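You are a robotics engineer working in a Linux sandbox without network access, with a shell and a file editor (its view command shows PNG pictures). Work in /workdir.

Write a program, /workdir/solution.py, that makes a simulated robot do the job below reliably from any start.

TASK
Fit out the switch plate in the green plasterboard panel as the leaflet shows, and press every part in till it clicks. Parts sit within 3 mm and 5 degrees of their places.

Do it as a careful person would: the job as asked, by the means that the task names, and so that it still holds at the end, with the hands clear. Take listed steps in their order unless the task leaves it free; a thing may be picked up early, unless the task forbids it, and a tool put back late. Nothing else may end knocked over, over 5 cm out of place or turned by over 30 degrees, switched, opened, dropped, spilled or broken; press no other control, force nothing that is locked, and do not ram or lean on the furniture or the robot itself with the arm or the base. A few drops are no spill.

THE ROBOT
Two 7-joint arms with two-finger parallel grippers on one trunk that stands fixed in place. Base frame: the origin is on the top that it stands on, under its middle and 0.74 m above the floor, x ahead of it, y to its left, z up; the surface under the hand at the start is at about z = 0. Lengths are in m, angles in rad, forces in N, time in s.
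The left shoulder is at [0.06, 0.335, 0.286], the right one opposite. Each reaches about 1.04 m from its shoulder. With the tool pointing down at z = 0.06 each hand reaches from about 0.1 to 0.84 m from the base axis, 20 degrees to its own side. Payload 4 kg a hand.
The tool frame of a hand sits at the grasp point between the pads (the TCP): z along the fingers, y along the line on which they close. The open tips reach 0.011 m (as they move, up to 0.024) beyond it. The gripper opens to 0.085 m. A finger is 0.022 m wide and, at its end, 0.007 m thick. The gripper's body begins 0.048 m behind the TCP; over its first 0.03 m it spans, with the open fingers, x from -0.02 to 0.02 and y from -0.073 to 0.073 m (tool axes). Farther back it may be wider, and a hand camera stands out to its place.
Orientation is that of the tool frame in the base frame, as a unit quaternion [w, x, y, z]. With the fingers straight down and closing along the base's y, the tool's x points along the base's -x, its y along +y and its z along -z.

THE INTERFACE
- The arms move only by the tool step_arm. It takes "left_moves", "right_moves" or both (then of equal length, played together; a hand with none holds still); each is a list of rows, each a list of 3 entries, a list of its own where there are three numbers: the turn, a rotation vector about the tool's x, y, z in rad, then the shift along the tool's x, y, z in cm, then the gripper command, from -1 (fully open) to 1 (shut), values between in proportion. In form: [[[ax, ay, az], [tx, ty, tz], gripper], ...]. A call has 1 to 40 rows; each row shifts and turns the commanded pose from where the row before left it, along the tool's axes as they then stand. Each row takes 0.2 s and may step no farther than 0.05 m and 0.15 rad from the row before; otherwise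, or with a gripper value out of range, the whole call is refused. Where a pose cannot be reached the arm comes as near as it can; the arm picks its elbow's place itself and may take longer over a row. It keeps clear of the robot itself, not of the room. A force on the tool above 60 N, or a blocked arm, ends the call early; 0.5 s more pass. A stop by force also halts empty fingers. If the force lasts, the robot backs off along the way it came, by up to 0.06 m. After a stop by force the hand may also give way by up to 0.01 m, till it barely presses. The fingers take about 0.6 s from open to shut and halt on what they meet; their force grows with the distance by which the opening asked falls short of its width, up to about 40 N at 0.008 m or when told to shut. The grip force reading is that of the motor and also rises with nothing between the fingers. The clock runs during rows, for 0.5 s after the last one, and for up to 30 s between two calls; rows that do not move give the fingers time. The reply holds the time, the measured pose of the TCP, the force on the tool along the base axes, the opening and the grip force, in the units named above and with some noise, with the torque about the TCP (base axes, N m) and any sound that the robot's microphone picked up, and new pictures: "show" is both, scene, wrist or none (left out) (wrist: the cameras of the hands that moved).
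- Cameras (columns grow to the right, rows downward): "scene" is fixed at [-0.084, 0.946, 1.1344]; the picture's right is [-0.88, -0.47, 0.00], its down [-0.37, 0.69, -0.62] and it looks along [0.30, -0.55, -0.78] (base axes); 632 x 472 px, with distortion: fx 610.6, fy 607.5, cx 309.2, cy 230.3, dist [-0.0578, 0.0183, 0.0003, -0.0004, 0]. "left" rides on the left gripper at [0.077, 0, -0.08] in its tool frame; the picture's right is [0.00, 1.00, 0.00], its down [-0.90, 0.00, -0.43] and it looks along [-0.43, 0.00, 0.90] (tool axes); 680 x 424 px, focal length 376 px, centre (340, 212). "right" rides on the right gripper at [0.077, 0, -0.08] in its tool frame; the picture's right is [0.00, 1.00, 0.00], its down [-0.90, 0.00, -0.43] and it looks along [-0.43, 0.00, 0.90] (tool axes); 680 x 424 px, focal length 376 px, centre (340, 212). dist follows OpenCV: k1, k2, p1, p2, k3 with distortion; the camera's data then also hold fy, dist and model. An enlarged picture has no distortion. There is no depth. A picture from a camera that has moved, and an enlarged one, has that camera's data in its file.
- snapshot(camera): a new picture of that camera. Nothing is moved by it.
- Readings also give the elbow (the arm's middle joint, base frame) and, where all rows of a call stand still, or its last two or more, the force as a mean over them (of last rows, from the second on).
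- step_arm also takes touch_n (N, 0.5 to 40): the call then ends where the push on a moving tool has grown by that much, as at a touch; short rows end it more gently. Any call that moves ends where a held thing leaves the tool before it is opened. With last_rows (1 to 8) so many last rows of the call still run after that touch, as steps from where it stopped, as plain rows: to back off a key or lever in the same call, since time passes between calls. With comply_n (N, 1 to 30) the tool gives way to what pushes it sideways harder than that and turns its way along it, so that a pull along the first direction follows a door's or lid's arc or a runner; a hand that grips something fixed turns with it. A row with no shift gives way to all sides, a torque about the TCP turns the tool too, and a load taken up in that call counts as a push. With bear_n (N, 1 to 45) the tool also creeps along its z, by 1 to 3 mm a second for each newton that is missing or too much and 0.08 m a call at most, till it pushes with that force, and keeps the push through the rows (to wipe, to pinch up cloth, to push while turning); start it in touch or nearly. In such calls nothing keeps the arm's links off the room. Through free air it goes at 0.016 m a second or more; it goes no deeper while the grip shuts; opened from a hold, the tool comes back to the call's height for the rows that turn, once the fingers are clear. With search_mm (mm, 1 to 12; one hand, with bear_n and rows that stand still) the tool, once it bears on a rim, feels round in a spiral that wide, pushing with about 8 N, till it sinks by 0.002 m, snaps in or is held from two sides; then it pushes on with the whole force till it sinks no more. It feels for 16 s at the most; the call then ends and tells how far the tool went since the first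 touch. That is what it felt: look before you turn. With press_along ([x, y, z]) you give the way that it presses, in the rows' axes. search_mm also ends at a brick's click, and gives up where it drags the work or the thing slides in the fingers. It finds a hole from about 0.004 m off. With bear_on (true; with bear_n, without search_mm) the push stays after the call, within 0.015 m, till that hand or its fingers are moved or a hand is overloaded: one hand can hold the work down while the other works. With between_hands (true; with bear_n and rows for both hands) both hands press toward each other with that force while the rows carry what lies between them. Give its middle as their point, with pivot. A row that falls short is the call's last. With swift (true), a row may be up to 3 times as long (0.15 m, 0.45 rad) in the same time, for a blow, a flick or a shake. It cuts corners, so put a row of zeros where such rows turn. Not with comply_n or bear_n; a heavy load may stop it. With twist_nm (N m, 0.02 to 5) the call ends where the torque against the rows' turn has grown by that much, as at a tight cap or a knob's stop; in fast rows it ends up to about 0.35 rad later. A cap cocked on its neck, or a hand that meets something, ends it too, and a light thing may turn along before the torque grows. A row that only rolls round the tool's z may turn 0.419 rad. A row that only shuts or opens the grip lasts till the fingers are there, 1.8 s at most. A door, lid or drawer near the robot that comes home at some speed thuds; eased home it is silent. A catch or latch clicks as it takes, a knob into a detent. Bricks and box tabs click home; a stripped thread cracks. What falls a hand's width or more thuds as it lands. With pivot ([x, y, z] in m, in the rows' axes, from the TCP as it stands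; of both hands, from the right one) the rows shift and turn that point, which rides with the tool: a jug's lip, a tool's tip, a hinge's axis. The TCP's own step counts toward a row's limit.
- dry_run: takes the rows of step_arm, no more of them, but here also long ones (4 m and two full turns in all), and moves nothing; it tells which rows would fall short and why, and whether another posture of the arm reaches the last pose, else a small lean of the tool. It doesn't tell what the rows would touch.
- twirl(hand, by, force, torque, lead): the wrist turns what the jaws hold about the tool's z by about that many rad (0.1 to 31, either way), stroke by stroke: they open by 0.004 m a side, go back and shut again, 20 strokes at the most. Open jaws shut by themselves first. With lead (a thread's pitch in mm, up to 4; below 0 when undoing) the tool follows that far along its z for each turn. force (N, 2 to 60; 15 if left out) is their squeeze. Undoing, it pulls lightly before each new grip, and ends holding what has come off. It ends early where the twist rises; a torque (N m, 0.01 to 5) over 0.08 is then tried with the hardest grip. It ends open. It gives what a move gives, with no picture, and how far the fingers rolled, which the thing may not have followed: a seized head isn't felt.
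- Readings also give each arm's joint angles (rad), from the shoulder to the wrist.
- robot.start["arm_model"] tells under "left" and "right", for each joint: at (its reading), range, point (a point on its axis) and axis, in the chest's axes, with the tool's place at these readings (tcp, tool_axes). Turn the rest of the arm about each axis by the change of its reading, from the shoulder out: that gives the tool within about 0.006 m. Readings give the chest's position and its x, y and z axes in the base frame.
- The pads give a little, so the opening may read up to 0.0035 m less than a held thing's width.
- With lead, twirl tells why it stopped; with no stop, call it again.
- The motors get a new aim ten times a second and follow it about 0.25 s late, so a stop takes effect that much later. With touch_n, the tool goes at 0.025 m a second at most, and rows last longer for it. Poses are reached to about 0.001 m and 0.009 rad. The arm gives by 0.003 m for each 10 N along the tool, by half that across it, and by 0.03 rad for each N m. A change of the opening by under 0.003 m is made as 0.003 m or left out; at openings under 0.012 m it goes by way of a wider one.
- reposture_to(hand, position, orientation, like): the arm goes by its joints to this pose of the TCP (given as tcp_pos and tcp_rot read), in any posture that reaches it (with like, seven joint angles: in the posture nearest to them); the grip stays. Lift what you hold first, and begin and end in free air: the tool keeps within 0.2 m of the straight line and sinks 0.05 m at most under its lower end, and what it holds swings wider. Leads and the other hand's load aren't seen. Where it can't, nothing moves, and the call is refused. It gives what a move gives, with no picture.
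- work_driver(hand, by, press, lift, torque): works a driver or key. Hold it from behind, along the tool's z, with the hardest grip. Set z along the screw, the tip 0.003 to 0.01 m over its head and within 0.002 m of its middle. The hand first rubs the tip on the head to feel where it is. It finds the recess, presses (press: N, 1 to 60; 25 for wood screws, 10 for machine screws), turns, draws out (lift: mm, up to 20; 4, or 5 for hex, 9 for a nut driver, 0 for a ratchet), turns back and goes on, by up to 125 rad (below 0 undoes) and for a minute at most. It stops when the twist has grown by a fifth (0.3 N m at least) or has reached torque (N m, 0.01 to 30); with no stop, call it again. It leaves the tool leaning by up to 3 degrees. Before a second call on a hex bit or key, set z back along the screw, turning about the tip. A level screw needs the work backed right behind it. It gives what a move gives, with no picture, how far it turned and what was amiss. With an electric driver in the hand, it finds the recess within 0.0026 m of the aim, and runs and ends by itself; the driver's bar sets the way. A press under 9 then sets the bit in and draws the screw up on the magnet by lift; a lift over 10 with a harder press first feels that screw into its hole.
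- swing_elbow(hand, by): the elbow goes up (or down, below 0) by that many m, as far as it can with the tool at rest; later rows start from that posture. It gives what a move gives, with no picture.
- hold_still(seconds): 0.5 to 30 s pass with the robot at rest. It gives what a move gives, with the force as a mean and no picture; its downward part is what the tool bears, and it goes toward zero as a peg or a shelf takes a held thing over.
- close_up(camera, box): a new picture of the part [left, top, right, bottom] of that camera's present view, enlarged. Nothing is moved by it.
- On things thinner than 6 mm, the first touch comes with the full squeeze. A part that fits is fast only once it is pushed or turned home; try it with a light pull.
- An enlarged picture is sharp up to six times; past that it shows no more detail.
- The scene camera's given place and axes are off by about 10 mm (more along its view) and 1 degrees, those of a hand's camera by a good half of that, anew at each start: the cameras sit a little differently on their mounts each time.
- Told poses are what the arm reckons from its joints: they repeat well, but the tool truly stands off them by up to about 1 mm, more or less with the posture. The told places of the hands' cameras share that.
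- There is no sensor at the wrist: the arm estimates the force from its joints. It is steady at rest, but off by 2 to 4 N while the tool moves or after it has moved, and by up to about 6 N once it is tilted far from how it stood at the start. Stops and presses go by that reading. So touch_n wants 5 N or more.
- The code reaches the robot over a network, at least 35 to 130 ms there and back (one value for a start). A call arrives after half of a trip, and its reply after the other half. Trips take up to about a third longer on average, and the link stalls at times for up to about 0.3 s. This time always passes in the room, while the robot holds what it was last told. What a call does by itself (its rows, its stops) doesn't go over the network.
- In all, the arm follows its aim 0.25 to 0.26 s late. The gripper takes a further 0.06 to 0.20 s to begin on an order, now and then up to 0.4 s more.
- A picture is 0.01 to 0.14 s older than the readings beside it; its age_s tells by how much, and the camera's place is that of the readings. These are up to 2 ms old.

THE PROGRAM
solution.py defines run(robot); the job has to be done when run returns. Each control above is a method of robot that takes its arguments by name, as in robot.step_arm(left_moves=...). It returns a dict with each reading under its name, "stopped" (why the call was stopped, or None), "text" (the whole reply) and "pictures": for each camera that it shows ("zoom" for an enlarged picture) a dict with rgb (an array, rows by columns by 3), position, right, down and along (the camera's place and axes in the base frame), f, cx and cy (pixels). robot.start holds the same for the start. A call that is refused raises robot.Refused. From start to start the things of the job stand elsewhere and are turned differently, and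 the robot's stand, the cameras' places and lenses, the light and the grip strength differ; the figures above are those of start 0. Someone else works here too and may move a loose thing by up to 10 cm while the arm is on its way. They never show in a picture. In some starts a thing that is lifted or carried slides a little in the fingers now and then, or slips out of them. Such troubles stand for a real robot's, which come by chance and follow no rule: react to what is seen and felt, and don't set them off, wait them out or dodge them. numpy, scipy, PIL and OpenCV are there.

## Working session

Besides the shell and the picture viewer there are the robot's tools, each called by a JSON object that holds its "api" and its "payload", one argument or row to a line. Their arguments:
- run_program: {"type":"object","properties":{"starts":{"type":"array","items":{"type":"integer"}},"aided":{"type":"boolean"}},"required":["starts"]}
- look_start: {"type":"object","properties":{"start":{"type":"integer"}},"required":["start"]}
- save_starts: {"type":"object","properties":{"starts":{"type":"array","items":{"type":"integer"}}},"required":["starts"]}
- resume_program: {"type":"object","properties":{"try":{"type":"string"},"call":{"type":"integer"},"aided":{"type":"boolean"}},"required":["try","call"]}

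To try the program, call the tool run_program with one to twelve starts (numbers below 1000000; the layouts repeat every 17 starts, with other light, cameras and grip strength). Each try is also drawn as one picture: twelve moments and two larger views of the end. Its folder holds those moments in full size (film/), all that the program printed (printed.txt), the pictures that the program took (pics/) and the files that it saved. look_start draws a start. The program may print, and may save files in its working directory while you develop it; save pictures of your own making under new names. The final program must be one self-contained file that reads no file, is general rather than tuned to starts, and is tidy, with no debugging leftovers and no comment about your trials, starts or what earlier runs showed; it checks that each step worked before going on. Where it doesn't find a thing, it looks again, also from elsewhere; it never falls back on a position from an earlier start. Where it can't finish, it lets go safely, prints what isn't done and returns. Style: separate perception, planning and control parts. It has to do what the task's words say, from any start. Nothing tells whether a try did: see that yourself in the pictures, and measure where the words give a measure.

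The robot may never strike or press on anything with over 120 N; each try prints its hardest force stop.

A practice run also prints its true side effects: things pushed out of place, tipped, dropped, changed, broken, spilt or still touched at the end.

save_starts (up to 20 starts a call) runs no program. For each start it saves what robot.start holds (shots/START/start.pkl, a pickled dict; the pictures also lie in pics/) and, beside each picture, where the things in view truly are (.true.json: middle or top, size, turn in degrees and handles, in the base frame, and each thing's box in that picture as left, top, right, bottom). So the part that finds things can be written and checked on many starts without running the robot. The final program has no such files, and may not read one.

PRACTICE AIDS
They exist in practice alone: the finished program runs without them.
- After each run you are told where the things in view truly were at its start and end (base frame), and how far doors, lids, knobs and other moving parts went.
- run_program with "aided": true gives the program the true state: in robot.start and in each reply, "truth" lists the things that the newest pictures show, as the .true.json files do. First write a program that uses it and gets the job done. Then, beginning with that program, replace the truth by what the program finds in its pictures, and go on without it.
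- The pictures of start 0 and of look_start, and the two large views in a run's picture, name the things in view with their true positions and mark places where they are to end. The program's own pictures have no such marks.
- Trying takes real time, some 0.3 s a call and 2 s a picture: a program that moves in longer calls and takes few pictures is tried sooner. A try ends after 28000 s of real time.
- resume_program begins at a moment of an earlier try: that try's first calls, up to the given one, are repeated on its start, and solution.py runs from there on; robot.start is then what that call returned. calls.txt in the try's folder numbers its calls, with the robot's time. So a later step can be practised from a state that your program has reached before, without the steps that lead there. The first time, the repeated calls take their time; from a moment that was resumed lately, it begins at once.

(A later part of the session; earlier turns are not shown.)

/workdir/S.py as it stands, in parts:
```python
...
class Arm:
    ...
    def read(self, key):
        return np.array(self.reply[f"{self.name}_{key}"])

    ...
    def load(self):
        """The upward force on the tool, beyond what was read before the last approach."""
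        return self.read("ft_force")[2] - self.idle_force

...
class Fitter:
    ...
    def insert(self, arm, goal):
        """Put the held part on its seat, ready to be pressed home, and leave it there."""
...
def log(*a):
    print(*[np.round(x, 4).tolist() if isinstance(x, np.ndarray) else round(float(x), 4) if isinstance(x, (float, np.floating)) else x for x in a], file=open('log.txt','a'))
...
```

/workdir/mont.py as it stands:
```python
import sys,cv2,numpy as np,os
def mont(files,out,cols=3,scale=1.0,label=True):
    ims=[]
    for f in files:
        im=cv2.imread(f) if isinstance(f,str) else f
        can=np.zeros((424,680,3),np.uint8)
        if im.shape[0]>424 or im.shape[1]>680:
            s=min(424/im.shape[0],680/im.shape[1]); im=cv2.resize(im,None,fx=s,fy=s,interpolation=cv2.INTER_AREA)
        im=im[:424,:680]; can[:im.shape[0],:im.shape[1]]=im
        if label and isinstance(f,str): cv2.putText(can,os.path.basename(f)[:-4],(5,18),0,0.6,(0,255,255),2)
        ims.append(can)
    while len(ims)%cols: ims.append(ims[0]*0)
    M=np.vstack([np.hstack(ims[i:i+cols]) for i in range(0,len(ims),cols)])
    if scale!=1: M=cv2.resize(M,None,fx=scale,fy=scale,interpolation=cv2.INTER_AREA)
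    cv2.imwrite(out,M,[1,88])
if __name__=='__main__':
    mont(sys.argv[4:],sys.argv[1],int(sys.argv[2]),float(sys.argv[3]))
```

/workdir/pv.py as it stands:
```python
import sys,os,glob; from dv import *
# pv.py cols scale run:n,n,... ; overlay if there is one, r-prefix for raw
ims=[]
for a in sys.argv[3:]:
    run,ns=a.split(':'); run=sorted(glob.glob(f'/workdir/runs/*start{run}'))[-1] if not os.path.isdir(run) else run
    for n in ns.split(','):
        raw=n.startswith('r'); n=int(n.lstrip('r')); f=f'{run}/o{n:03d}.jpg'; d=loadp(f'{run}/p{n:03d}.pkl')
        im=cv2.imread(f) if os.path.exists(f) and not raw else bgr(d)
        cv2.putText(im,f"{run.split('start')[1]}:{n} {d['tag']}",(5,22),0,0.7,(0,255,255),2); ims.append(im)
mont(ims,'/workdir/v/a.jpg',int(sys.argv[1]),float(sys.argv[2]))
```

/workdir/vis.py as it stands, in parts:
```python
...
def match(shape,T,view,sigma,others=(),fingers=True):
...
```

{"api": "run_program", "payload": {
  "starts": [38,35,54,57,61,65],
  "aided": true
}}

```text
start 38: the program ran to its end; ended at 1419 s after 1083 calls; force stops 0; side effects: none; picture: runs/019_start38/film.png
truly, at the start (base frame, m): plasterboard panel middle [0.337, 0.132, 0.03], turned -162.0 degrees; support frame middle [0.51, 0.52, 0.011], turned -178.0 degrees; socket module middle [0.276, 0.388, 0.03], turned -93.0 degrees; switch module middle [0.443, 0.311, 0.02], turned -12.0 degrees; rocker middle [0.517, -0.16, 0.014], turned -135.0 degrees; switch module middle [0.484, 0.383, 0.02], turned -79.0 degrees; rocker middle [0.231, -0.287, 0.005], turned 1.0 degrees; aerial module middle [0.525, 0.435, 0.02], turned 79.0 degrees; data module middle [0.539, 0.365, 0.02], turned -2.0 degrees; dimmer module middle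 [0.337, 0.326, 0.034], turned -11.0 degrees; round hole cover middle [0.326, -0.136, 0.014], turned -136.0 degrees; square hole cover middle [0.44, -0.224, 0.014], turned 134.0 degrees; dimmer cover middle [0.329, -0.228, 0.014], turned -29.0 degrees; front frame middle [0.432, -0.312, 0.016], turned 0.0 degrees; dimmer knob middle [0.581, -0.192, 0.017], turned 87.0 degrees; dust stopper middle [0.517, -0.227, 0.023], turned -90.0 degrees
truly, at the end (base frame, m): plasterboard panel middle [0.337, 0.132, 0.03], turned -162.0 degrees; support frame middle [0.337, 0.132, 0.06], turned -162.0 degrees; socket module middle [0.438, 0.166, 0.056], turned -162.0 degrees; switch module middle [0.36, 0.14, 0.053], turned 19.0 degrees; rocker middle [0.381, 0.147, 0.072], turned 19.0 degrees; switch module middle [0.381, 0.146, 0.053], turned 18.0 degrees; rocker middle [0.36, 0.14, 0.072], turned 19.0 degrees; aerial module middle [0.314, 0.124, 0.056], turned -161.0 degrees; data module middle [0.293, 0.117, 0.055], turned -161.0 degrees; dimmer module middle [0.236, 0.098, 0.06], turned -161.0 degrees; round hole cover middle [0.314, 0.124, 0.072], turned -161.0 degrees; square hole cover middle [0.292, 0.117, 0.072], turned -161.0 degrees; dimmer cover middle [0.236, 0.098, 0.072], turned 19.0 degrees; front frame middle [0.337, 0.132, 0.067], turned 18.0 degrees; dimmer knob middle [0.236, 0.098, 0.085], turned 154.0 degrees; dust stopper middle [0.438, 0.166, 0.075], turned -57.0 degrees
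Setback: the left hand did not arrive (it fell short).
Setback: the rocker did not click.
All parts are fitted.

start 35: the program ran to its end; ended at 1954 s after 1485 calls; force stops 0; side effects: none; picture: runs/019_start35/film.png
truly, at the start (base frame, m): plasterboard panel middle [0.296, 0.018, 0.03], turned 13.0 degrees; support frame middle [0.378, 0.432, 0.015], turned 15.0 degrees; socket module middle [0.227, 0.326, 0.03], turned 17.0 degrees; switch module middle [0.397, 0.305, 0.02], turned 28.0 degrees; rocker middle [0.209, -0.203, 0.01], turned -15.0 degrees; switch module middle [0.327, 0.231, 0.02], turned 51.0 degrees; rocker middle [0.236, -0.293, 0.014], turned 44.0 degrees; aerial module middle [0.545, 0.275, 0.016], turned 14.0 degrees; data module middle [0.3, 0.296, 0.02], turned -25.0 degrees; dimmer module middle [0.215, 0.233, 0.034], turned 38.0 degrees; round hole cover middle [0.335, -0.235, 0.014], turned -90.0 degrees; square hole cover middle [0.335, -0.295, 0.014], turned -90.0 degrees; dimmer cover middle [0.485, -0.199, 0.014], turned 83.0 degrees; front frame middle [0.37, -0.383, 0.016], turned 0.0 degrees; dimmer knob middle [0.394, -0.289, 0.017], turned -78.0 degrees; dust stopper middle [0.422, -0.187, 0.02], turned -172.0 degrees
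truly, at the end (base frame, m): plasterboard panel middle [0.296, 0.018, 0.03], turned 13.0 degrees; support frame middle [0.296, 0.018, 0.06], turned -167.0 degrees; socket module middle [0.192, -0.006, 0.056], turned 13.0 degrees; rocker middle [0.251, 0.007, 0.072], turned -166.0 degrees; rocker middle [0.272, 0.013, 0.072], turned -167.0 degrees; aerial module middle [0.32, 0.024, 0.056], turned 13.0 degrees; data module middle [0.342, 0.029, 0.055], turned -166.0 degrees; dimmer module middle [0.4, 0.043, 0.06], turned 13.0 degrees; round hole cover middle [0.32, 0.024, 0.072], turned -167.0 degrees; square hole cover middle [0.341, 0.029, 0.072], turned -166.0 degrees; dimmer cover middle [0.4, 0.043, 0.072], turned -76.0 degrees; front frame middle [0.296, 0.018, 0.067], turned 14.0 degrees; dimmer knob middle [0.4, 0.043, 0.085], turned -42.0 degrees; dust stopper middle [0.192, -0.006, 0.075], turned -111.0 degrees; module board middle [0.37, 0.315, 0.005], turned -90.0 degrees; cover board middle [0.37, -0.315, 0.005], turned -90.0 degrees
Setback: the switch slipped out of the fingers.
Setback: the data module slipped out of the fingers.
Setback: the dimmer slipped out of the fingers.
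Setback: the rocker slipped out of the fingers.
Setback: the dust stopper is no longer where it was.
All parts are fitted.

start 54: the program ran to its end; ended at 3921 s after 2863 calls; force stops 0; side effects: none; picture: runs/019_start54/film.png
truly, at the start (base frame, m): plasterboard panel middle [0.385, -0.054, 0.03], turned -93.0 degrees; support frame middle [0.42, 0.345, 0.015], turned 0.0 degrees; socket module middle [0.284, 0.237, 0.03], turned 168.0 degrees; switch module middle [0.38, 0.272, 0.02], turned -45.0 degrees; rocker middle [0.316, -0.437, 0.014], turned -69.0 degrees; switch module middle [0.45, 0.163, 0.02], turned -72.0 degrees; rocker middle [0.235, -0.347, 0.009], turned 128.0 degrees; aerial module middle [0.473, 0.245, 0.02], turned 30.0 degrees; data module middle [0.541, 0.127, 0.014], turned -72.0 degrees; dimmer module middle [0.552, 0.266, 0.034], turned 110.0 degrees; round hole cover middle [0.385, -0.285, 0.014], turned -90.0 degrees; square hole cover middle [0.446, -0.337, 0.014], turned 82.0 degrees; dimmer cover middle [0.31, -0.347, 0.014], turned -159.0 degrees; front frame middle [0.515, -0.466, 0.014], turned -176.0 degrees; dimmer knob middle [0.486, -0.276, 0.017], turned -66.0 degrees; dust stopper middle [0.505, -0.347, 0.023], turned -90.0 degrees
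truly, at the end (base frame, m): plasterboard panel middle [0.385, -0.054, 0.03], turned -93.0 degrees; support frame middle [0.385, -0.054, 0.06], turned 87.0 degrees; socket module middle [0.39, 0.052, 0.056], turned 87.0 degrees; switch module middle [0.388, -0.008, 0.053], turned 87.0 degrees; rocker middle [0.316, -0.437, 0.014], turned -69.0 degrees; switch module middle [0.387, -0.03, 0.053], turned 87.0 degrees; rocker middle [0.235, -0.347, 0.009], turned 128.0 degrees; aerial module middle [0.386, -0.081, 0.061], turned -94.0 degrees; data module middle [0.541, 0.127, 0.014], turned -72.0 degrees; dimmer module middle [0.552, 0.266, 0.034], turned 110.0 degrees; round hole cover middle [0.385, -0.285, 0.014], turned -90.0 degrees; square hole cover middle [0.446, -0.337, 0.014], turned 82.0 degrees; dimmer cover middle [0.31, -0.347, 0.014], turned -159.0 degrees; front frame middle [0.515, -0.466, 0.014], turned -176.0 degrees; dimmer knob middle [0.486, -0.276, 0.017], turned -66.0 degrees; dust stopper middle [0.505, -0.347, 0.023], turned -90.0 degrees
Setback: the support frame is no longer where it was.
Setback: the aerial module slipped out of the fingers.
Setback: the aerial module slipped out of the fingers.
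Setback: the aerial module slipped out of the fingers.
Setback: the aerial module is not to be seen.
Setback: the aerial module is not to be seen.
Setback: the aerial module is not to be seen.
Setback: the aerial module is not to be seen.
Setback: the aerial module is not to be seen.
Setback: the aerial module is not to be seen.
Setback: the aerial module is not to be seen.
Setback: the aerial module is not to be seen.
Setback: the aerial module is not to be seen.
Not fitted: aerial module, data module, dimmer, rocker, rocker, round-hole cover, square-hole cover, dimmer cover, front frame, dust stopper, knob

start 57: the program ran to its end; ended at 3467 s after 2676 calls; force stops 0; side effects: none; picture: runs/019_start57/film.png
truly, at the start (base frame, m): plasterboard panel middle [0.33, 0.102, 0.03], turned 12.0 degrees; support frame middle [0.292, 0.463, 0.015], turned -174.0 degrees; socket module middle [0.265, 0.36, 0.03], turned -90.0 degrees; switch module middle [0.469, 0.268, 0.02], turned -155.0 degrees; rocker middle [0.222, -0.161, 0.014], turned -161.0 degrees; switch module middle [0.285, 0.302, 0.02], turned -62.0 degrees; rocker middle [0.25, -0.252, 0.014], turned -37.0 degrees; aerial module middle [0.43, 0.369, 0.02], turned -38.0 degrees; data module middle [0.5, 0.337, 0.02], turned 121.0 degrees; dimmer module middle [0.193, 0.29, 0.03], turned 29.0 degrees; round hole cover middle [0.368, -0.158, 0.014], turned -62.0 degrees; square hole cover middle [0.335, -0.245, 0.014], turned -90.0 degrees; dimmer cover middle [0.436, -0.16, 0.014], turned -90.0 degrees; front frame middle [0.353, -0.36, 0.016], turned -170.0 degrees; dimmer knob middle [0.498, -0.157, 0.017], turned 143.0 degrees; dust stopper middle [0.504, -0.25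, 0.023], turned -172.0 degrees
truly, at the end (base frame, m): plasterboard panel middle [0.329, 0.101, 0.03], turned 12.0 degrees; support frame middle [0.329, 0.101, 0.06], turned 12.0 degrees; socket module middle [0.225, 0.079, 0.056], turned -168.0 degrees; switch module middle [0.306, 0.096, 0.053], turned -168.0 degrees; rocker middle [0.284, 0.091, 0.072], turned -167.0 degrees; switch module middle [0.284, 0.091, 0.053], turned 12.0 degrees; rocker middle [0.306, 0.096, 0.072], turned 13.0 degrees; aerial module middle [0.353, 0.106, 0.056], turned 12.0 degrees; data module middle [0.375, 0.111, 0.055], turned 12.0 degrees; round hole cover middle [0.353, 0.107, 0.072], turned -168.0 degrees; dimmer cover middle [0.436, -0.16, 0.014], turned -90.0 degrees; front frame middle [0.353, -0.36, 0.016], turned -170.0 degrees; dust stopper middle [0.504, -0.25, 0.023], turned -172.0 degrees; module board middle [0.37, 0.365, 0.005], turned -90.0 degrees; cover board middle [0.37, -0.265, 0.005], turned -90.0 degrees
Setback: the switch is no longer where it was.
Setback: the rocker did not click.
Setback: the square-hole cover slipped out of the fingers.
Setback: the square-hole cover is not to be seen.
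Setback: the square-hole cover is not to be seen.
Setback: the square-hole cover is not to be seen.
Setback: the square-hole cover is not to be seen.
Setback: no way to take the square-hole cover.
Setback: the square-hole cover is not to be seen.
Setback: the square-hole cover is not to be seen.
Setback: the square-hole cover is not to be seen.
Setback: the panel is not to be seen.
Setback: the panel is not to be seen.
Setback: the panel is not to be seen.
Not fitted: square-hole cover, dimmer cover, front frame, dust stopper, knob

start 61: the program ran to its end; ended at 1798 s after 1433 calls; force stops 0; side effects: none; picture: runs/019_start61/film.png
truly, at the start (base frame, m): plasterboard panel middle [0.281, 0.006, 0.03], turned 88.0 degrees; support frame middle [0.42, 0.395, 0.015], turned 0.0 degrees; socket module middle [0.336, 0.319, 0.03], turned 175.0 degrees; switch module middle [0.415, 0.31, 0.027], turned -90.0 degrees; rocker middle [0.296, -0.253, 0.014], turned 99.0 degrees; switch module middle [0.366, 0.229, 0.02], turned 129.0 degrees; rocker middle [0.305, -0.295, 0.014], turned -90.0 degrees; aerial module middle [0.484, 0.313, 0.02], turned 0.0 degrees; data module middle [0.433, 0.217, 0.02], turned 133.0 degrees; dimmer module middle [0.241, 0.319, 0.03], turned -42.0 degrees; round hole cover middle [0.289, -0.199, 0.014], turned -94.0 degrees; square hole cover middle [0.4, -0.278, 0.014], turned 1.0 degrees; dimmer cover middle [0.586, -0.26, 0.012], turned -43.0 degrees; front frame middle [0.365, -0.441, 0.015], turned -30.0 degrees; dimmer knob middle [0.52, -0.203, 0.017], turned 37.0 degrees; dust stopper middle [0.388, -0.211, 0.023], turned -132.0 degrees
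truly, at the end (base frame, m): plasterboard panel middle [0.281, 0.006, 0.03], turned 88.0 degrees; support frame middle [0.281, 0.006, 0.06], turned -92.0 degrees; socket module middle [0.277, -0.101, 0.056], turned 88.0 degrees; switch module middle [0.28, -0.041, 0.053], turned -92.0 degrees; rocker middle [0.296, -0.253, 0.014], turned 99.0 degrees; switch module middle [0.281, -0.019, 0.053], turned 88.0 degrees; rocker middle [0.305, -0.295, 0.014], turned -90.0 degrees; aerial module middle [0.282, 0.03, 0.056], turned 88.0 degrees; data module middle [0.387, 0.021, 0.022], turned -23.0 degrees; dimmer module middle [0.241, 0.319, 0.03], turned -42.0 degrees; round hole cover middle [0.289, -0.199, 0.014], turned -94.0 degrees; square hole cover middle [0.4, -0.278, 0.014], turned 1.0 degrees; dimmer cover middle [0.586, -0.26, 0.012], turned -43.0 degrees; front frame middle [0.365, -0.441, 0.015], turned -30.0 degrees; dimmer knob middle [0.52, -0.203, 0.017], turned 37.0 degrees; dust stopper middle [0.388, -0.211, 0.023], turned -132.0 degrees
Setback: no path for the left hand.
Setback: the data module slipped out of the fingers.
Setback: no way to take the data module.
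Setback: no way to take the data module.
Setback: no way to take the data module.
Setback: no way to take the data module.
Setback: no way to take the data module.
Setback: no way to take the data module.
Setback: no way to take the data module.
Setback: no way to take the data module.
Setback: no way to take the data module.
Setback: no way to take the data module.
Setback: no way to take the data module.
Not fitted: data module, dimmer, rocker, rocker, round-hole cover, square-hole cover, dimmer cover, front frame, dust stopper, knob

start 65: the program ran to its end; ended at 1548 s after 1151 calls; force stops 0; side effects: none; picture: runs/019_start65/film.png
truly, at the start (base frame, m): plasterboard panel middle [0.345, 0.05, 0.03], turned -153.0 degrees; support frame middle [0.331, 0.488, 0.014], turned 21.0 degrees; socket module middle [0.534, 0.251, 0.03], turned -52.0 degrees; switch module middle [0.585, 0.433, 0.018], turned -9.0 degrees; rocker middle [0.368, -0.138, 0.01], turned 88.0 degrees; switch module middle [0.597, 0.347, 0.015], turned 10.0 degrees; rocker middle [0.255, -0.245, 0.012], turned -106.0 degrees; aerial module middle [0.247, 0.301, 0.017], turned 174.0 degrees; data module middle [0.531, 0.335, 0.02], turned 152.0 degrees; dimmer module middle [0.315, 0.283, 0.034], turned -90.0 degrees; round hole cover middle [0.526, -0.147, 0.014], turned 161.0 degrees; square hole cover middle [0.44, -0.152, 0.014], turned -11.0 degrees; dimmer cover middle [0.264, -0.164, 0.013], turned -48.0 degrees; front frame middle [0.435, -0.365, 0.016], turned 165.0 degrees; dimmer knob middle [0.562, -0.208, 0.017], turned -112.0 degrees; dust stopper middle [0.448, -0.245, 0.023], turned 93.0 degrees
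truly, at the end (base frame, m): plasterboard panel middle [0.346, 0.051, 0.03], turned -153.0 degrees; support frame middle [0.346, 0.051, 0.06], turned -153.0 degrees; socket module middle [0.44, 0.1, 0.056], turned 27.0 degrees; switch module middle [0.387, 0.072, 0.053], turned -153.0 degrees; rocker middle [0.387, 0.072, 0.072], turned -152.0 degrees; switch module middle [0.367, 0.061, 0.053], turned 28.0 degrees; rocker middle [0.367, 0.062, 0.072], turned 28.0 degrees; aerial module middle [0.324, 0.039, 0.056], turned -153.0 degrees; data module middle [0.304, 0.029, 0.055], turned -153.0 degrees; dimmer module middle [0.251, 0.001, 0.06], turned -152.0 degrees; round hole cover middle [0.324, 0.039, 0.072], turned 27.0 degrees; square hole cover middle [0.304, 0.029, 0.072], turned 27.0 degrees; dimmer cover middle [0.251, 0.001, 0.072], turned -63.0 degrees; front frame middle [0.346, 0.051, 0.067], turned -152.0 degrees; dimmer knob middle [0.251, 0.001, 0.085], turned -41.0 degrees; dust stopper middle [0.44, 0.1, 0.075], turned 135.0 degrees
Setback: the rocker is no longer where it was.
Setback: the rocker did not click.
Setback: the left hand did not arrive (it fell short).
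All parts are fitted.
```

```bash
cd /workdir; grep -n "STEP 4" runs/019_start54/log.txt | head -3; awk '/==== STEP 4/{f=1} f' runs/019_start54/log.txt | cut -c1-220 | head -70
```

```text
101:==== STEP 4 aerial module 616.1
108:==== STEP 4 aerial module 646.9
124:==== STEP 4 aerial module 818.0
==== STEP 4 aerial module 616.1
measured aerial module 122 0.7255 p[469.6 242.6  19.7] yaw -150.8 z[-49.4 -28.8]+0.05 [0.0005, 0.0048]
plan left moves 2.6539 p[580. 430.  25.] yaw 75.0 z[0. 0.]+1.00
hover 124 0.8096 [0.3, 0.4, 0.1] lean 37 w 0.0446 0.005
held 125 0.8392 turn [0.2, -0.4, -0.1] shift [-1.87, -0.08, 2.31]
    call 494 step_arm 640.4 stopped in row 29 (left hand): the held thing left the tool; the comma 
SETBACK the aerial module slipped out of the fingers 640.4 p[561.4 391.   91.2] yaw 36.1 z[13.9 39.8]-0.68
==== STEP 4 aerial module 646.9
on plate [0.39, -0.0909, 0.077] 128 []
frame front frame 0.6406 p[ 514.8 -467.4   19.8] yaw 4.4 z[ 1.8 -6.6]+0.99
spot [0.104, 0.6107, 0.014] 142 [] []
spot [0.1433, 0.5765, 0.014] 145 [] []
spot [0.1608, 0.633, 0.014] 148 [] []
spot [0.1779, 0.6715, 0.014] 151 [] []
spot [0.2966, 0.689, 0.014] 154 [] []
spot [0.3805, 0.4701, 0.014] 157 [('aerial module', 163, 'p[386.2 466.4  10.7] yaw -25.9 z[ 49.5 -28.6]+0.07')] []
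surveyed; missing [] unknown []
measured aerial module 160 0.7077 p[386.2 466.6  10.2] yaw -37.9 z[ 49.4 -28.8]+0.05 [0.0005, 0.0218]
plan left moves 2.6582 p[490. 505.  25.] yaw -75.0 z[0. 0.]+1.00
hover 162 0.7418 [-0.4, 0.0, 0.4] lean 27 w 0.0446 0.005
held 163 0.6676 turn [-0.0, 0.3, -0.8] shift [-0.83, 0.16, 0.33]
    call 619 step_arm 812.0 stopped in row 19 (left hand): the held thing left the tool; the comma 
SETBACK the aerial module slipped out of the fingers 812.0 p[486.1 521.6  57.4] yaw -76.6 z[ 13.2 -47.7]-0.50
==== STEP 4 aerial module 818.0
frame front frame 0.6801 p[ 515.3 -467.5   19.9] yaw 4.4 z[ 1.6 -6.3]+0.99
spot [0.1519, 0.6855, 0.014] 177 [] []
spot [0.1528, 0.5799, 0.014] 180 [] []
spot [0.2085, 0.5656, 0.014] 183 [] []
spot [0.4174, 0.4997, 0.014] 186 [('aerial module', 146, 'p[417.7 498.   22. ] yaw -123.4 z[-47.6  31.3]+0.10')] []
surveyed; missing [] unknown []
measured aerial module 189 0.7511 p[417.8 498.1  22. ] yaw -123.8 z[-47.4  31.7]+0.10 [0.0001, 0.0086]
plan left moves 2.0328 p[490. 505.  25.] yaw 45.0 z[0. 0.]+1.00
hover 191 0.7415 [0.1, -0.2, 0.4] lean 44 w 0.022 0.005
held 192 0.7883 turn [0.7, 1.7, 0.3] shift [-1.56, -0.61, 2.19]
held 193 0.7956 turn [-0.0, 1.8, -0.3] shift [-0.11, 0.2, 0.84]
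  set down [0.5, 0.4, -1.7]
measured aerial module 194 0.759 p[489.7 505.8  24.8] yaw 44.1 z[-0.7  0. ]+1.00 [0.0009, 0.0197]
plan left seats 2.4285 p[384.1 -78.7  60.3] yaw -92.6 z[0. 0.]+1.00
hover 196 0.7304 [-0.3, -0.1, -0.1] lean 1 w 0.0446 0.005
held 197 0.793 turn [0.6, -0.5, -0.1] shift [-0.25, -0.09, 0.63]
    call 738 step_arm 973.3 stopped in row 24 (left hand): the held thing left the tool; the comma 
SETBACK the aerial module slipped out of the fingers 973.3 p[385.3 -78.5 143. ] yaw -92.8 z[-0.4 -0.9]-1.00
frame front frame 0.6702 p[ 515.5 -467.3   20.2] yaw 4.3 z[ 1.6 -6.3]+0.99
spot [0.0596, 0.5649, 0.014] 207 [] []
spot [0.3922, 0.673, 0.014] 210 [] []
spot [0.5092, 0.6894, 0.014] 213 [] []
spot [0.5376, 0.6699, 0.014] 216 [] []
spot [0.7478, -0.2587, 0.014] 219 [] []
spot [0.0596, 0.5649, 0.014] 222 [] []
spot [0.4031, 0.6724, 0.014] 225 [] []
spot [0.5092, 0.6894, 0.014] 228 [] []
spot [0.5376, 0.6699, 0.014] 231 [] []
spot [0.7478, -0.2587, 0.014] 234 [] []
surveyed; missing ['aerial module'] unknown []
==== STEP 4 aerial module 1146.5
on plate [0.3836, -0.0814, 0.077] 238 []
on plate [0.3842, -0.0818, 0.077] 238 []
on plate [0.3771, -0.1628, 0.077] 238 []
frame front frame 0.6317 p[ 514.8 -467.5   19.7] yaw 4.3 z[ 1.7 -6.4]+0.99
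spot [0.1159, 0.6031, 0.014] 258 [] []
spot [0.1613, 0.5751, 0.014] 261 [] []
spot [0.1863, 0.6534, 0.014] 264 [] []
spot [0.296, 0.6881, 0.014] 267 [] []
spot [0.4059, 0.6429, 0.014] 270 [] []
spot [0.5259, 0.6948, 0.014] 273 [] []
spot [0.7446, 0.161, 0.014] 276 [] []
spot [0.0198, -0.6891, 0.014] 279 [] []
spot [0.1159, 0.6031, 0.014] 282 [] []
spot [0.1613, 0.5751, 0.014] 285 [] []
spot [0.1863, 0.6534, 0.014] 288 [] []
```

```bash
cd /workdir && python3 pv.py 3 0.75 54:125,163,197,r238,r239,r240,r241,r242,r243 && grep -h "left the tool" runs/01[4-9]*/log.txt | cut -c1-100 | wc -l; grep -B3 "left the tool" runs/019*/log.txt | cut -c1-170 | grep -v "^--" | sed 's#runs/019_##; s#/log.txt##'
```

```text
46
start35-plate 67 0.8243 [0.35, -0.48, -0.03] -0.0721
start35-    call 247 step_arm 336.0  snap
start35-  press right from 0.9 to -1.0 load 24 ['snap']
start35:    call 249 step_arm 338.3 stopped in row 3 (right hand): the held thing left the tool; the comma 
start35-plan left moves 2.735 p[580. 445.  25.] yaw -105.0 z[0. 0.]+1.00
start35-hover 77 0.7301 [-0.1, 0.6, 0.2] lean 39 w 0.0446 0.005
start35-held 78 0.895 turn [0.4, 1.5, -0.1] shift [-1.34, 0.76, 1.02]
start35:    call 295 step_arm 400.6 stopped in row 32 (left hand): the held thing left the tool; the comma 
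start35-plan left seats 2.8242 p[341.7  28.5  60. ] yaw 13.6 z[-0. -0.]+1.00
start35-hover 165 0.823 [-0.1, 0.1, -0.2] lean 0 w 0.0446 0.005
start35-held 166 0.7815 turn [0.5, 0.6, -0.0] shift [-0.89, 0.14, 1.44]
start35:    call 666 step_arm 866.2 stopped in row 3 (left hand): the held thing left the tool; the comman 
start35-  touch [-0.23, -0.7, 22.12] 0.7
start35-  pushed [0.1, -0.37, 11.83] 8.7
start35-plate 202 0.8297 [0.19, -0.12, -0.2] 0.1236
start35:    call 803 step_arm 1036.3 stopped in row 3 (left hand): the held thing left the tool; the comman snap
start35:    call 804 step_arm 1037.4 stopped in row 2 (left hand): the held thing left the tool; the comman 
start35-measured dimmer 205 0.7488 p[215.3 233.2  33.4] yaw 38.7 z[-0.4  0. ]+1.00 [0.0013, 0.0225]
start35-plan right seats 2.5239 p[399.5  42.8  59.9] yaw 13.6 z[-0. -0.]+1.00
start35-hover 207 0.7451 [-0.2, -0.2, -0.2] lean 0 w 0.0446 0.005
start35:    call 828 step_arm 1075.2 stopped in row 4 (right hand): the held thing left the tool; the comma 
start35-hover 252 0.9325 [-0.3, 0.7, -0.5] lean 36 w 0.0446 0.005
start35-held 253 0.8688 turn [0.1, -0.3, 0.2] shift [0.81, 0.4, 0.75]
start35-  reposture left True [1.183, 1.033, -0.78, 1.705, 1.506, 1.267, 0.698]
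start35:    call 1018 reposture_to 1352.6 stopped (left hand): the held thing left the tool; the commanded pose  thud
start38-plate 67 0.8046 [-0.03, 0.16, 0.08] -0.0088
start38-    call 238 step_arm 310.2  snap
start38-  press left from 0.1 to -1.4 load 18 ['snap']
start38:    call 240 step_arm 312.3 stopped in row 3 (left hand): the held thing left the tool; the comman 
start38-plate 190 0.7351 [-0.23, 0.32, -0.14] 0.0255
start38-    call 832 step_arm 1084.1  snap
start38-  press right from 1.2 to -0.5 load 26 ['snap']
start38:    call 833 step_arm 1085.9 stopped in row 5 (right hand): the held thing left the tool; the comma 
start38-plate 200 0.7894 [-0.21, 0.15, -0.36] 0.038
start38-    call 879 step_arm 1142.5  snap
start38-  press right from 1.1 to -0.2 load 26 ['snap']
start38:    call 881 step_arm 1144.9 stopped in row 3 (right hand): the held thing left the tool; the comma 
start54-plate 84 0.8207 [-0.2, -0.06, -0.05] -0.0334
start54-    call 303 step_arm 394.7  snap
start54-  press left from 0.9 to -1.0 load 35 ['snap']
start54:    call 305 step_arm 397.5 stopped in row 3 (left hand): the held thing left the tool; the comman 
start54-plan left moves 2.6539 p[580. 430.  25.] yaw 75.0 z[0. 0.]+1.00
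start54-hover 124 0.8096 [0.3, 0.4, 0.1] lean 37 w 0.0446 0.005
start54-held 125 0.8392 turn [0.2, -0.4, -0.1] shift [-1.87, -0.08, 2.31]
start54:    call 494 step_arm 640.4 stopped in row 29 (left hand): the held thing left the tool; the comma 
start54-plan left moves 2.6582 p[490. 505.  25.] yaw -75.0 z[0. 0.]+1.00
start54-hover 162 0.7418 [-0.4, 0.0, 0.4] lean 27 w 0.0446 0.005
start54-held 163 0.6676 turn [-0.0, 0.3, -0.8] shift [-0.83, 0.16, 0.33]
start54:    call 619 step_arm 812.0 stopped in row 19 (left hand): the held thing left the tool; the comma 
start54-plan left seats 2.4285 p[384.1 -78.7  60.3] yaw -92.6 z[0. 0.]+1.00
start54-hover 196 0.7304 [-0.3, -0.1, -0.1] lean 1 w 0.0446 0.005
start54-held 197 0.793 turn [0.6, -0.5, -0.1] shift [-0.25, -0.09, 0.63]
start54:    call 738 step_arm 973.3 stopped in row 24 (left hand): the held thing left the tool; the comma 
start57-plate 68 0.7999 [-0.03, -0.68, -0.38] -0.0777
start57-    call 242 step_arm 323.2  snap
start57-  press left from 1.1 to -0.2 load 12 ['snap']
start57:    call 244 step_arm 324.9 stopped in row 3 (left hand): the held thing left the tool; the comman 
start57-left_moment: [-0.25, 0.2, -0.14]
start57-left
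start57-plate 156 0.819 [-0.03, -0.1, 0.04] 0.099
start57:    call 624 step_arm 818.4 stopped in row 3 (left hand): the held thing left the tool; the comman snap
start57-  press left from 12.4 to -0.0 load 28 ['snap']
start57:    call 627 step_arm 821.7 stopped in row 3 (left hand): the held thing left the tool; the comman 
start57-plate 210 0.7498 [-0.14, 0.28, -0.3] -0.0091
start57-    call 875 step_arm 1117.3  snap
start57-  press right from 1.9 to 0.6 load 16 ['snap']
start57:    call 876 step_arm 1118.3 stopped in row 1 (right hand): the held thing left the tool; the comma 
start57-plan left seats 1.415 p[375.1 111.9  66.8] yaw 12.2 z[-0. -0.]+1.00
start57-hover 215 0.9096 [-1.2, -0.8, -0.1] lean 1 w 0.0446 0.005
start57-held 216 0.8365 turn [-0.2, 0.8, -0.0] shift [-0.18, 0.76, 1.42]
start57:    call 902 step_arm 1154.3 stopped in row 15 (left hand): the held thing left the tool; the comma 
start61-plate 72 0.8369 [-0.14, 0.4, -0.21] 0.032
start61-    call 276 step_arm 350.6  snap
start61-  press left from 1.0 to -0.5 load 25 ['snap']
start61:    call 277 step_arm 352.3 stopped in row 5 (left hand): the held thing left the tool; the comman 
start61-plan left seats 2.8068 p[283.7  51.9  60.4] yaw -92.0 z[-0. -0.]+1.00
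start61-hover 132 0.7694 [-0.3, 0.1, -0.3] lean 0 w 0.0446 0.005
start61-held 133 0.7238 turn [-0.2, 1.0, -0.0] shift [0.02, -0.47, 0.94]
start61:    call 557 step_arm 693.4 stopped in row 10 (left hand): the held thing left the tool; the comma 
start65-plate 68 0.8094 [-0.5, -0.37, -0.18] -0.0688
start65-    call 246 step_arm 323.1  snap
start65-  press left from 0.9 to -1.3 load 29 ['snap']
start65:    call 248 step_arm 325.7 stopped in row 3 (left hand): the held thing left the tool; the comman 
```

View /workdir/v/a.jpg

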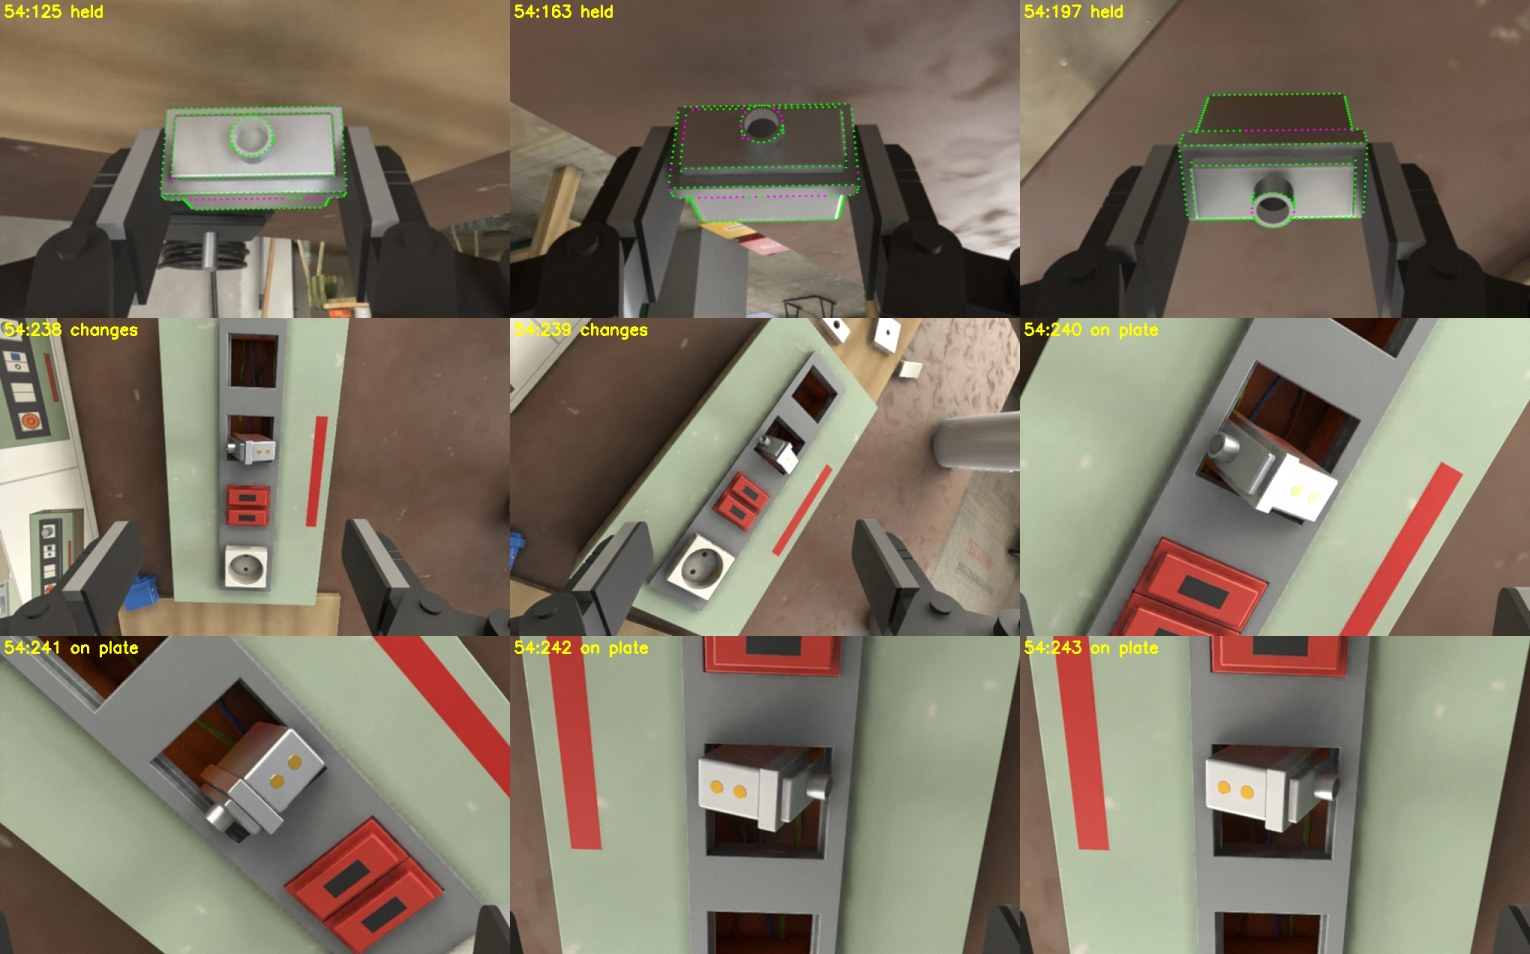

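```bash
cd /workdir && cat > /tmp/t13.py <<'E'
import sys; sys.path.insert(0,'/workdir')
from dv import *
for r in sorted(glob.glob('runs/01[459]_*')):
    g=[]
    for f in sorted(glob.glob(r+'/p*.pkl')):
        d=pickle.load(open(f,'rb'))
        if d['tag']=='held': g.append(d['reading'][d['hand']+'_grip_force'])
    t=open(r+'/log.txt').read()
    if g: print(r,len(g),np.percentile(g,[0,50,100]),'slips',t.count('slipped out'))
E
python3 /tmp/t13.py; awk '/slipped out/{f=1} f' runs/019_start57/log.txt | cut -c1-200 | grep -v "^spot.*\[\] \[\]" | head -30; echo; awk '/slipped out/{f=1} f' runs/019_start61/log.txt | cut -c1-200 | grep -v "^spot.*\[\] \[\]" | head -14
```

```text
runs/014_start17 1 [41.8 41.8 41.8] slips 0
runs/014_start18 4 [47.9 47.9 48.1] slips 0
runs/014_start19 1 [46. 46. 46.] slips 0
runs/014_start21 4 [39.4  39.65 39.8 ] slips 0
runs/014_start27 4 [46.9  47.05 47.2 ] slips 0
runs/014_start33 4 [43.2  43.95 44.3 ] slips 0
runs/015_start34 34 [46.  46.7 47.3] slips 0
runs/015_start35 38 [44.  44.6 45.7] slips 0
runs/015_start36 36 [42.3 43.7 44.4] slips 0
runs/015_start38 4 [47.5  47.85 48.1 ] slips 0
runs/015_start39 36 [42.8  43.65 44.5 ] slips 0
runs/015_start41 35 [46.1 46.8 47.5] slips 0
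runs/019_start35 54 [ 0.  44.6 45.4] slips 4
runs/019_start38 44 [46.5 47.6 48.1] slips 0
runs/019_start54 23 [ 0.1 37.5 37.9] slips 3
runs/019_start57 39 [ 0.  35.6 36.3] slips 1
runs/019_start61 23 [ 0.  35.7 36.3] slips 1
runs/019_start65 44 [48.   48.75 49.6 ] slips 0
SETBACK the square-hole cover slipped out of the fingers 1154.3 p[378.3 112.7 128.5] yaw 12.2 z[-0.6 -0.1]-1.00
==== STEP 10 square-hole cover 1158.6
on plate [0.4149, 0.0754, 0.077] 219 []
on plate [0.4162, 0.0762, 0.077] 219 []
frame front frame 0.6129 p[ 354.  -358.8   20.7] yaw 9.4 z[-0.1 -1. ]+1.00
surveyed; missing ['square-hole cover'] unknown []
SETBACK the square-hole cover is not to be seen 1400.9 p[ 704.6 -261.8  120.9] yaw -75.0 z[22.7 21.5]-0.84
==== STEP 10 square-hole cover 1408.1
on plate [0.4145, 0.0757, 0.077] 274 []
on plate [0.4166, 0.0763, 0.077] 274 []
frame front frame 0.5834 p[ 354.2 -358.7   20.5] yaw 9.4 z[-0.1 -1.2]+1.00
surveyed; missing ['square-hole cover'] unknown []
SETBACK the square-hole cover is not to be seen 1607.2 p[ 716.3 -245.6  120.7] yaw -45.0 z[ 8.9 29.9]-0.84
frame front frame 0.5674 p[ 354.8 -360.6   21.2] yaw 9.4 z[-0.2 -1. ]+1.00
surveyed; missing ['square-hole cover'] unknown []
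==== STEP 10 square-hole cover 1734.9
on plate [0.414, 0.0757, 0.077] 349 []
on plate [0.4165, 0.0765, 0.077] 349 []
frame front frame 0.6122 p[ 354.1 -358.8   20.8] yaw 9.4 z[-0.  -1.2]+1.00
surveyed; missing ['square-hole cover'] unknown []
SETBACK the square-hole cover is not to be seen 1923.6 p[ 677.4 -249.4  120.9] yaw 165.0 z[21.5 22.7]-0.84
  reposture right True [-0.056, 0.675, 0.051, 1.604, -0.843, 0.658, -2.606]
==== STEP 10 square-hole cover 1937.9
on plate [0.4139, 0.0752, 0.077] 392 []
on plate [0.4163, 0.076, 0.077] 392 []
frame front frame 0.6563 p[ 354.4 -359.2   20.6] yaw 9.4 z[-0.2 -1. ]+1.00
surveyed; missing ['square-hole cover'] unknown []
SETBACK the square-hole cover is not to be seen 2138.1 p[ 665.2 -220.9  119.9] yaw 105.1 z[17.7 40.2]-0.64
==== STEP 10 square-hole cover 2144.4
on plate [0.4145, 0.0757, 0.077] 438 []

SETBACK the data module slipped out of the fingers 693.4 p[425.1 168.4 130.7] yaw 5.5 z[0.3 0.1]-1.00
==== STEP 5 data module 697.8
on plate [0.3749, 0.0155, 0.077] 136 []
on plate [0.3666, 0.1675, 0.077] 136 []
on plate [0.3805, 0.1682, 0.077] 136 []
on plate [0.3761, 0.0149, 0.077] 136 []
frame front frame 0.6496 p[ 365.1 -441.8   20.6] yaw 149.5 z[-0.2 -4.6]+1.00
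spot [0.3934, 0.0156, 0.014] 161 [('data module', 162, 'p[386.5  16.5  21.7] yaw -22.6 z[-21.9 -52.7]+0.09')] []
surveyed; missing [] unknown []
SETBACK no way to take the data module 804.4 p[373.9 -12.6 148.9] yaw -45.0 z[15.9  4.1]-0.96
==== STEP 5 data module 811.2
on plate [0.3749, 0.0163, 0.077] 165 []
on plate [0.3664, 0.1675, 0.077] 165 []
on plate [0.3806, 0.1687, 0.077] 165 []
```

```bash
cd /workdir && cat > /tmp/t14.py <<'E'
import re,glob,sys,numpy as np
for r in sorted(glob.glob(sys.argv[1])):
    out=[];k=0;lifts=0
    for l in open(r+'/log.txt'):
        if l.startswith('==== STEP'): kind=' '.join(l.split()[3:-1])
        if l.startswith('hover'): k=0;lifts+=1; lean=l.split('lean')[1].split()[0]
        if l.startswith('held'):
            k+=1; m=re.match(r'held (\d+) ([\d.]+) turn (\[.*\]) shift (\[.*\])',l); t,s=eval(m[3]),eval(m[4])
            if np.linalg.norm(t)>(3 if k==1 else 1.5) or np.linalg.norm(s)>(2.8 if k==1 else 1.3) or float(m[2])<0.55: out.append(f'   {kind} L{lean} #{k} p{m[1]} sup {m[2]} t{t} s{s}')
        if 'slipped out' in l: out.append(f'   {kind} L{lean} after#{k} DROP')
    print(r,'lifts',lifts); print('\n'.join(out))
E
python3 /tmp/t14.py 'runs/019*'
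```

```text
runs/019_start35 lifts 27
   switch L39 after#1 DROP
   switch L21 #1 p83 sup 0.8441 t[-0.2, -4.2, -0.1] s[-0.76, -0.8, 1.36]
   data module L0 after#1 DROP
   dimmer L0 after#0 DROP
   rocker L36 after#1 DROP
runs/019_start38 lifts 23
   aerial module L37 #1 p108 sup 0.8104 t[0.2, -0.7, -0.3] s[-2.57, -0.34, 2.4]
   dimmer cover L1 #1 p206 sup 0.8026 t[-0.2, 1.2, -0.3] s[-2.27, 0.37, 2.23]
runs/019_start54 lifts 12
   aerial module L37 #1 p125 sup 0.8392 t[0.2, -0.4, -0.1] s[-1.87, -0.08, 2.31]
   aerial module L37 after#1 DROP
   aerial module L27 after#1 DROP
   aerial module L44 #2 p193 sup 0.7956 t[-0.0, 1.8, -0.3] s[-0.11, 0.2, 0.84]
   aerial module L1 after#1 DROP
runs/019_start57 lifts 20
   aerial module L27 #2 p128 sup 0.7128 t[-0.2, 0.6, 0.0] s[0.78, -0.03, -1.07]
   data module L3 #2 p143 sup 0.8162 t[0.1, 2.0, -0.1] s[0.04, 0.01, -0.13]
   square-hole cover L1 after#1 DROP
runs/019_start61 lifts 11
   socket L1 #2 p70 sup 0.7734 t[0.5, -0.8, 0.2] s[-0.14, -0.09, 5.21]
   data module L0 after#1 DROP
runs/019_start65 lifts 23
   switch L17 #2 p90 sup 0.7984 t[-0.2, 2.5, 0.2] s[0.25, -0.03, -0.06]
   switch L37 #2 p95 sup 0.788 t[0.4, -0.1, 0.2] s[-0.87, 0.07, 1.14]
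   rocker L24 #2 p160 sup 0.8139 t[0.1, -2.3, -0.1] s[-0.22, 0.05, -0.13]
```

```bash
cd /workdir && grep -n "CHECK\|on plate" runs/019_start57/log.txt | tail -22 | head -5 | cut -c1-150; grep "CHECK" runs/019_start54/log.txt | tail -1; grep "CHECK" runs/019_start61/log.txt | tail -1; grep "no way\|panel is not" -B4 runs/019_start57/log.txt | cut -c1-200 | head -24; python3 pv.py 3 0.75 57:r219,r220,r221,r222,r223 61:r136,r137,161,162
```

```text
248:on plate [0.4149, 0.0754, 0.077] 219 []
249:on plate [0.4162, 0.0762, 0.077] 219 []
266:on plate [0.4145, 0.0757, 0.077] 274 []
267:on plate [0.4166, 0.0763, 0.077] 274 []
290:on plate [0.414, 0.0757, 0.077] 349 []
CHECK switch 120 0.6689 p[ 0.3  0.1 -1.3] yaw 0.4 z[-0.1  0.4]+1.00
CHECK aerial module 123 0.6922 p[ 0.2 -0.1 -0.8] yaw -0.0 z[-1.9  0.2]+1.00
==== STEP 10 square-hole cover 2144.4
on plate [0.4145, 0.0757, 0.077] 438 []
on plate [0.4167, 0.0765, 0.077] 438 [('square-hole cover', 10, 'p[ 76.7 -46.6  10.5] yaw 31.5 z[ 6. -0.]-0.99')]
measured square-hole cover 446 0.5803 p[414.8  72.3  71.5] yaw 47.8 z[ 3.3 -1.3]-1.00 [0.0014, 0.098]
SETBACK no way to take the square-hole cover 2183.0 p[410.7  90.2 184.7] yaw 105.0 z[0. 0.]-1.00
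--
surveyed; missing ['square-hole cover'] unknown []
==== STEP 10 square-hole cover 3167.4
on plate [0.4417, 0.1175, 0.077] 668 []
on plate [0.4176, 0.1144, 0.077] 668 []
SETBACK the panel is not to be seen 3252.2 p[461.8  31.7 314.3] yaw -60.1 z[ 12.5 -21.6]-0.90
==== STEP 10 square-hole cover 3265.2
on plate [0.4421, 0.1165, 0.077] 699 []
on plate [0.4176, 0.1135, 0.077] 699 []
SETBACK the panel is not to be seen 3356.2 p[461.7  31.7 314.4] yaw -60.0 z[ 12.5 -21.6]-0.90
==== STEP 10 square-hole cover 3369.6
on plate [0.4414, 0.1166, 0.077] 730 []
on plate [0.4176, 0.1139, 0.077] 730 []
SETBACK the panel is not to be seen 3459.8 p[461.9  31.8 314.3] yaw -60.0 z[ 12.5 -21.5]-0.90
```

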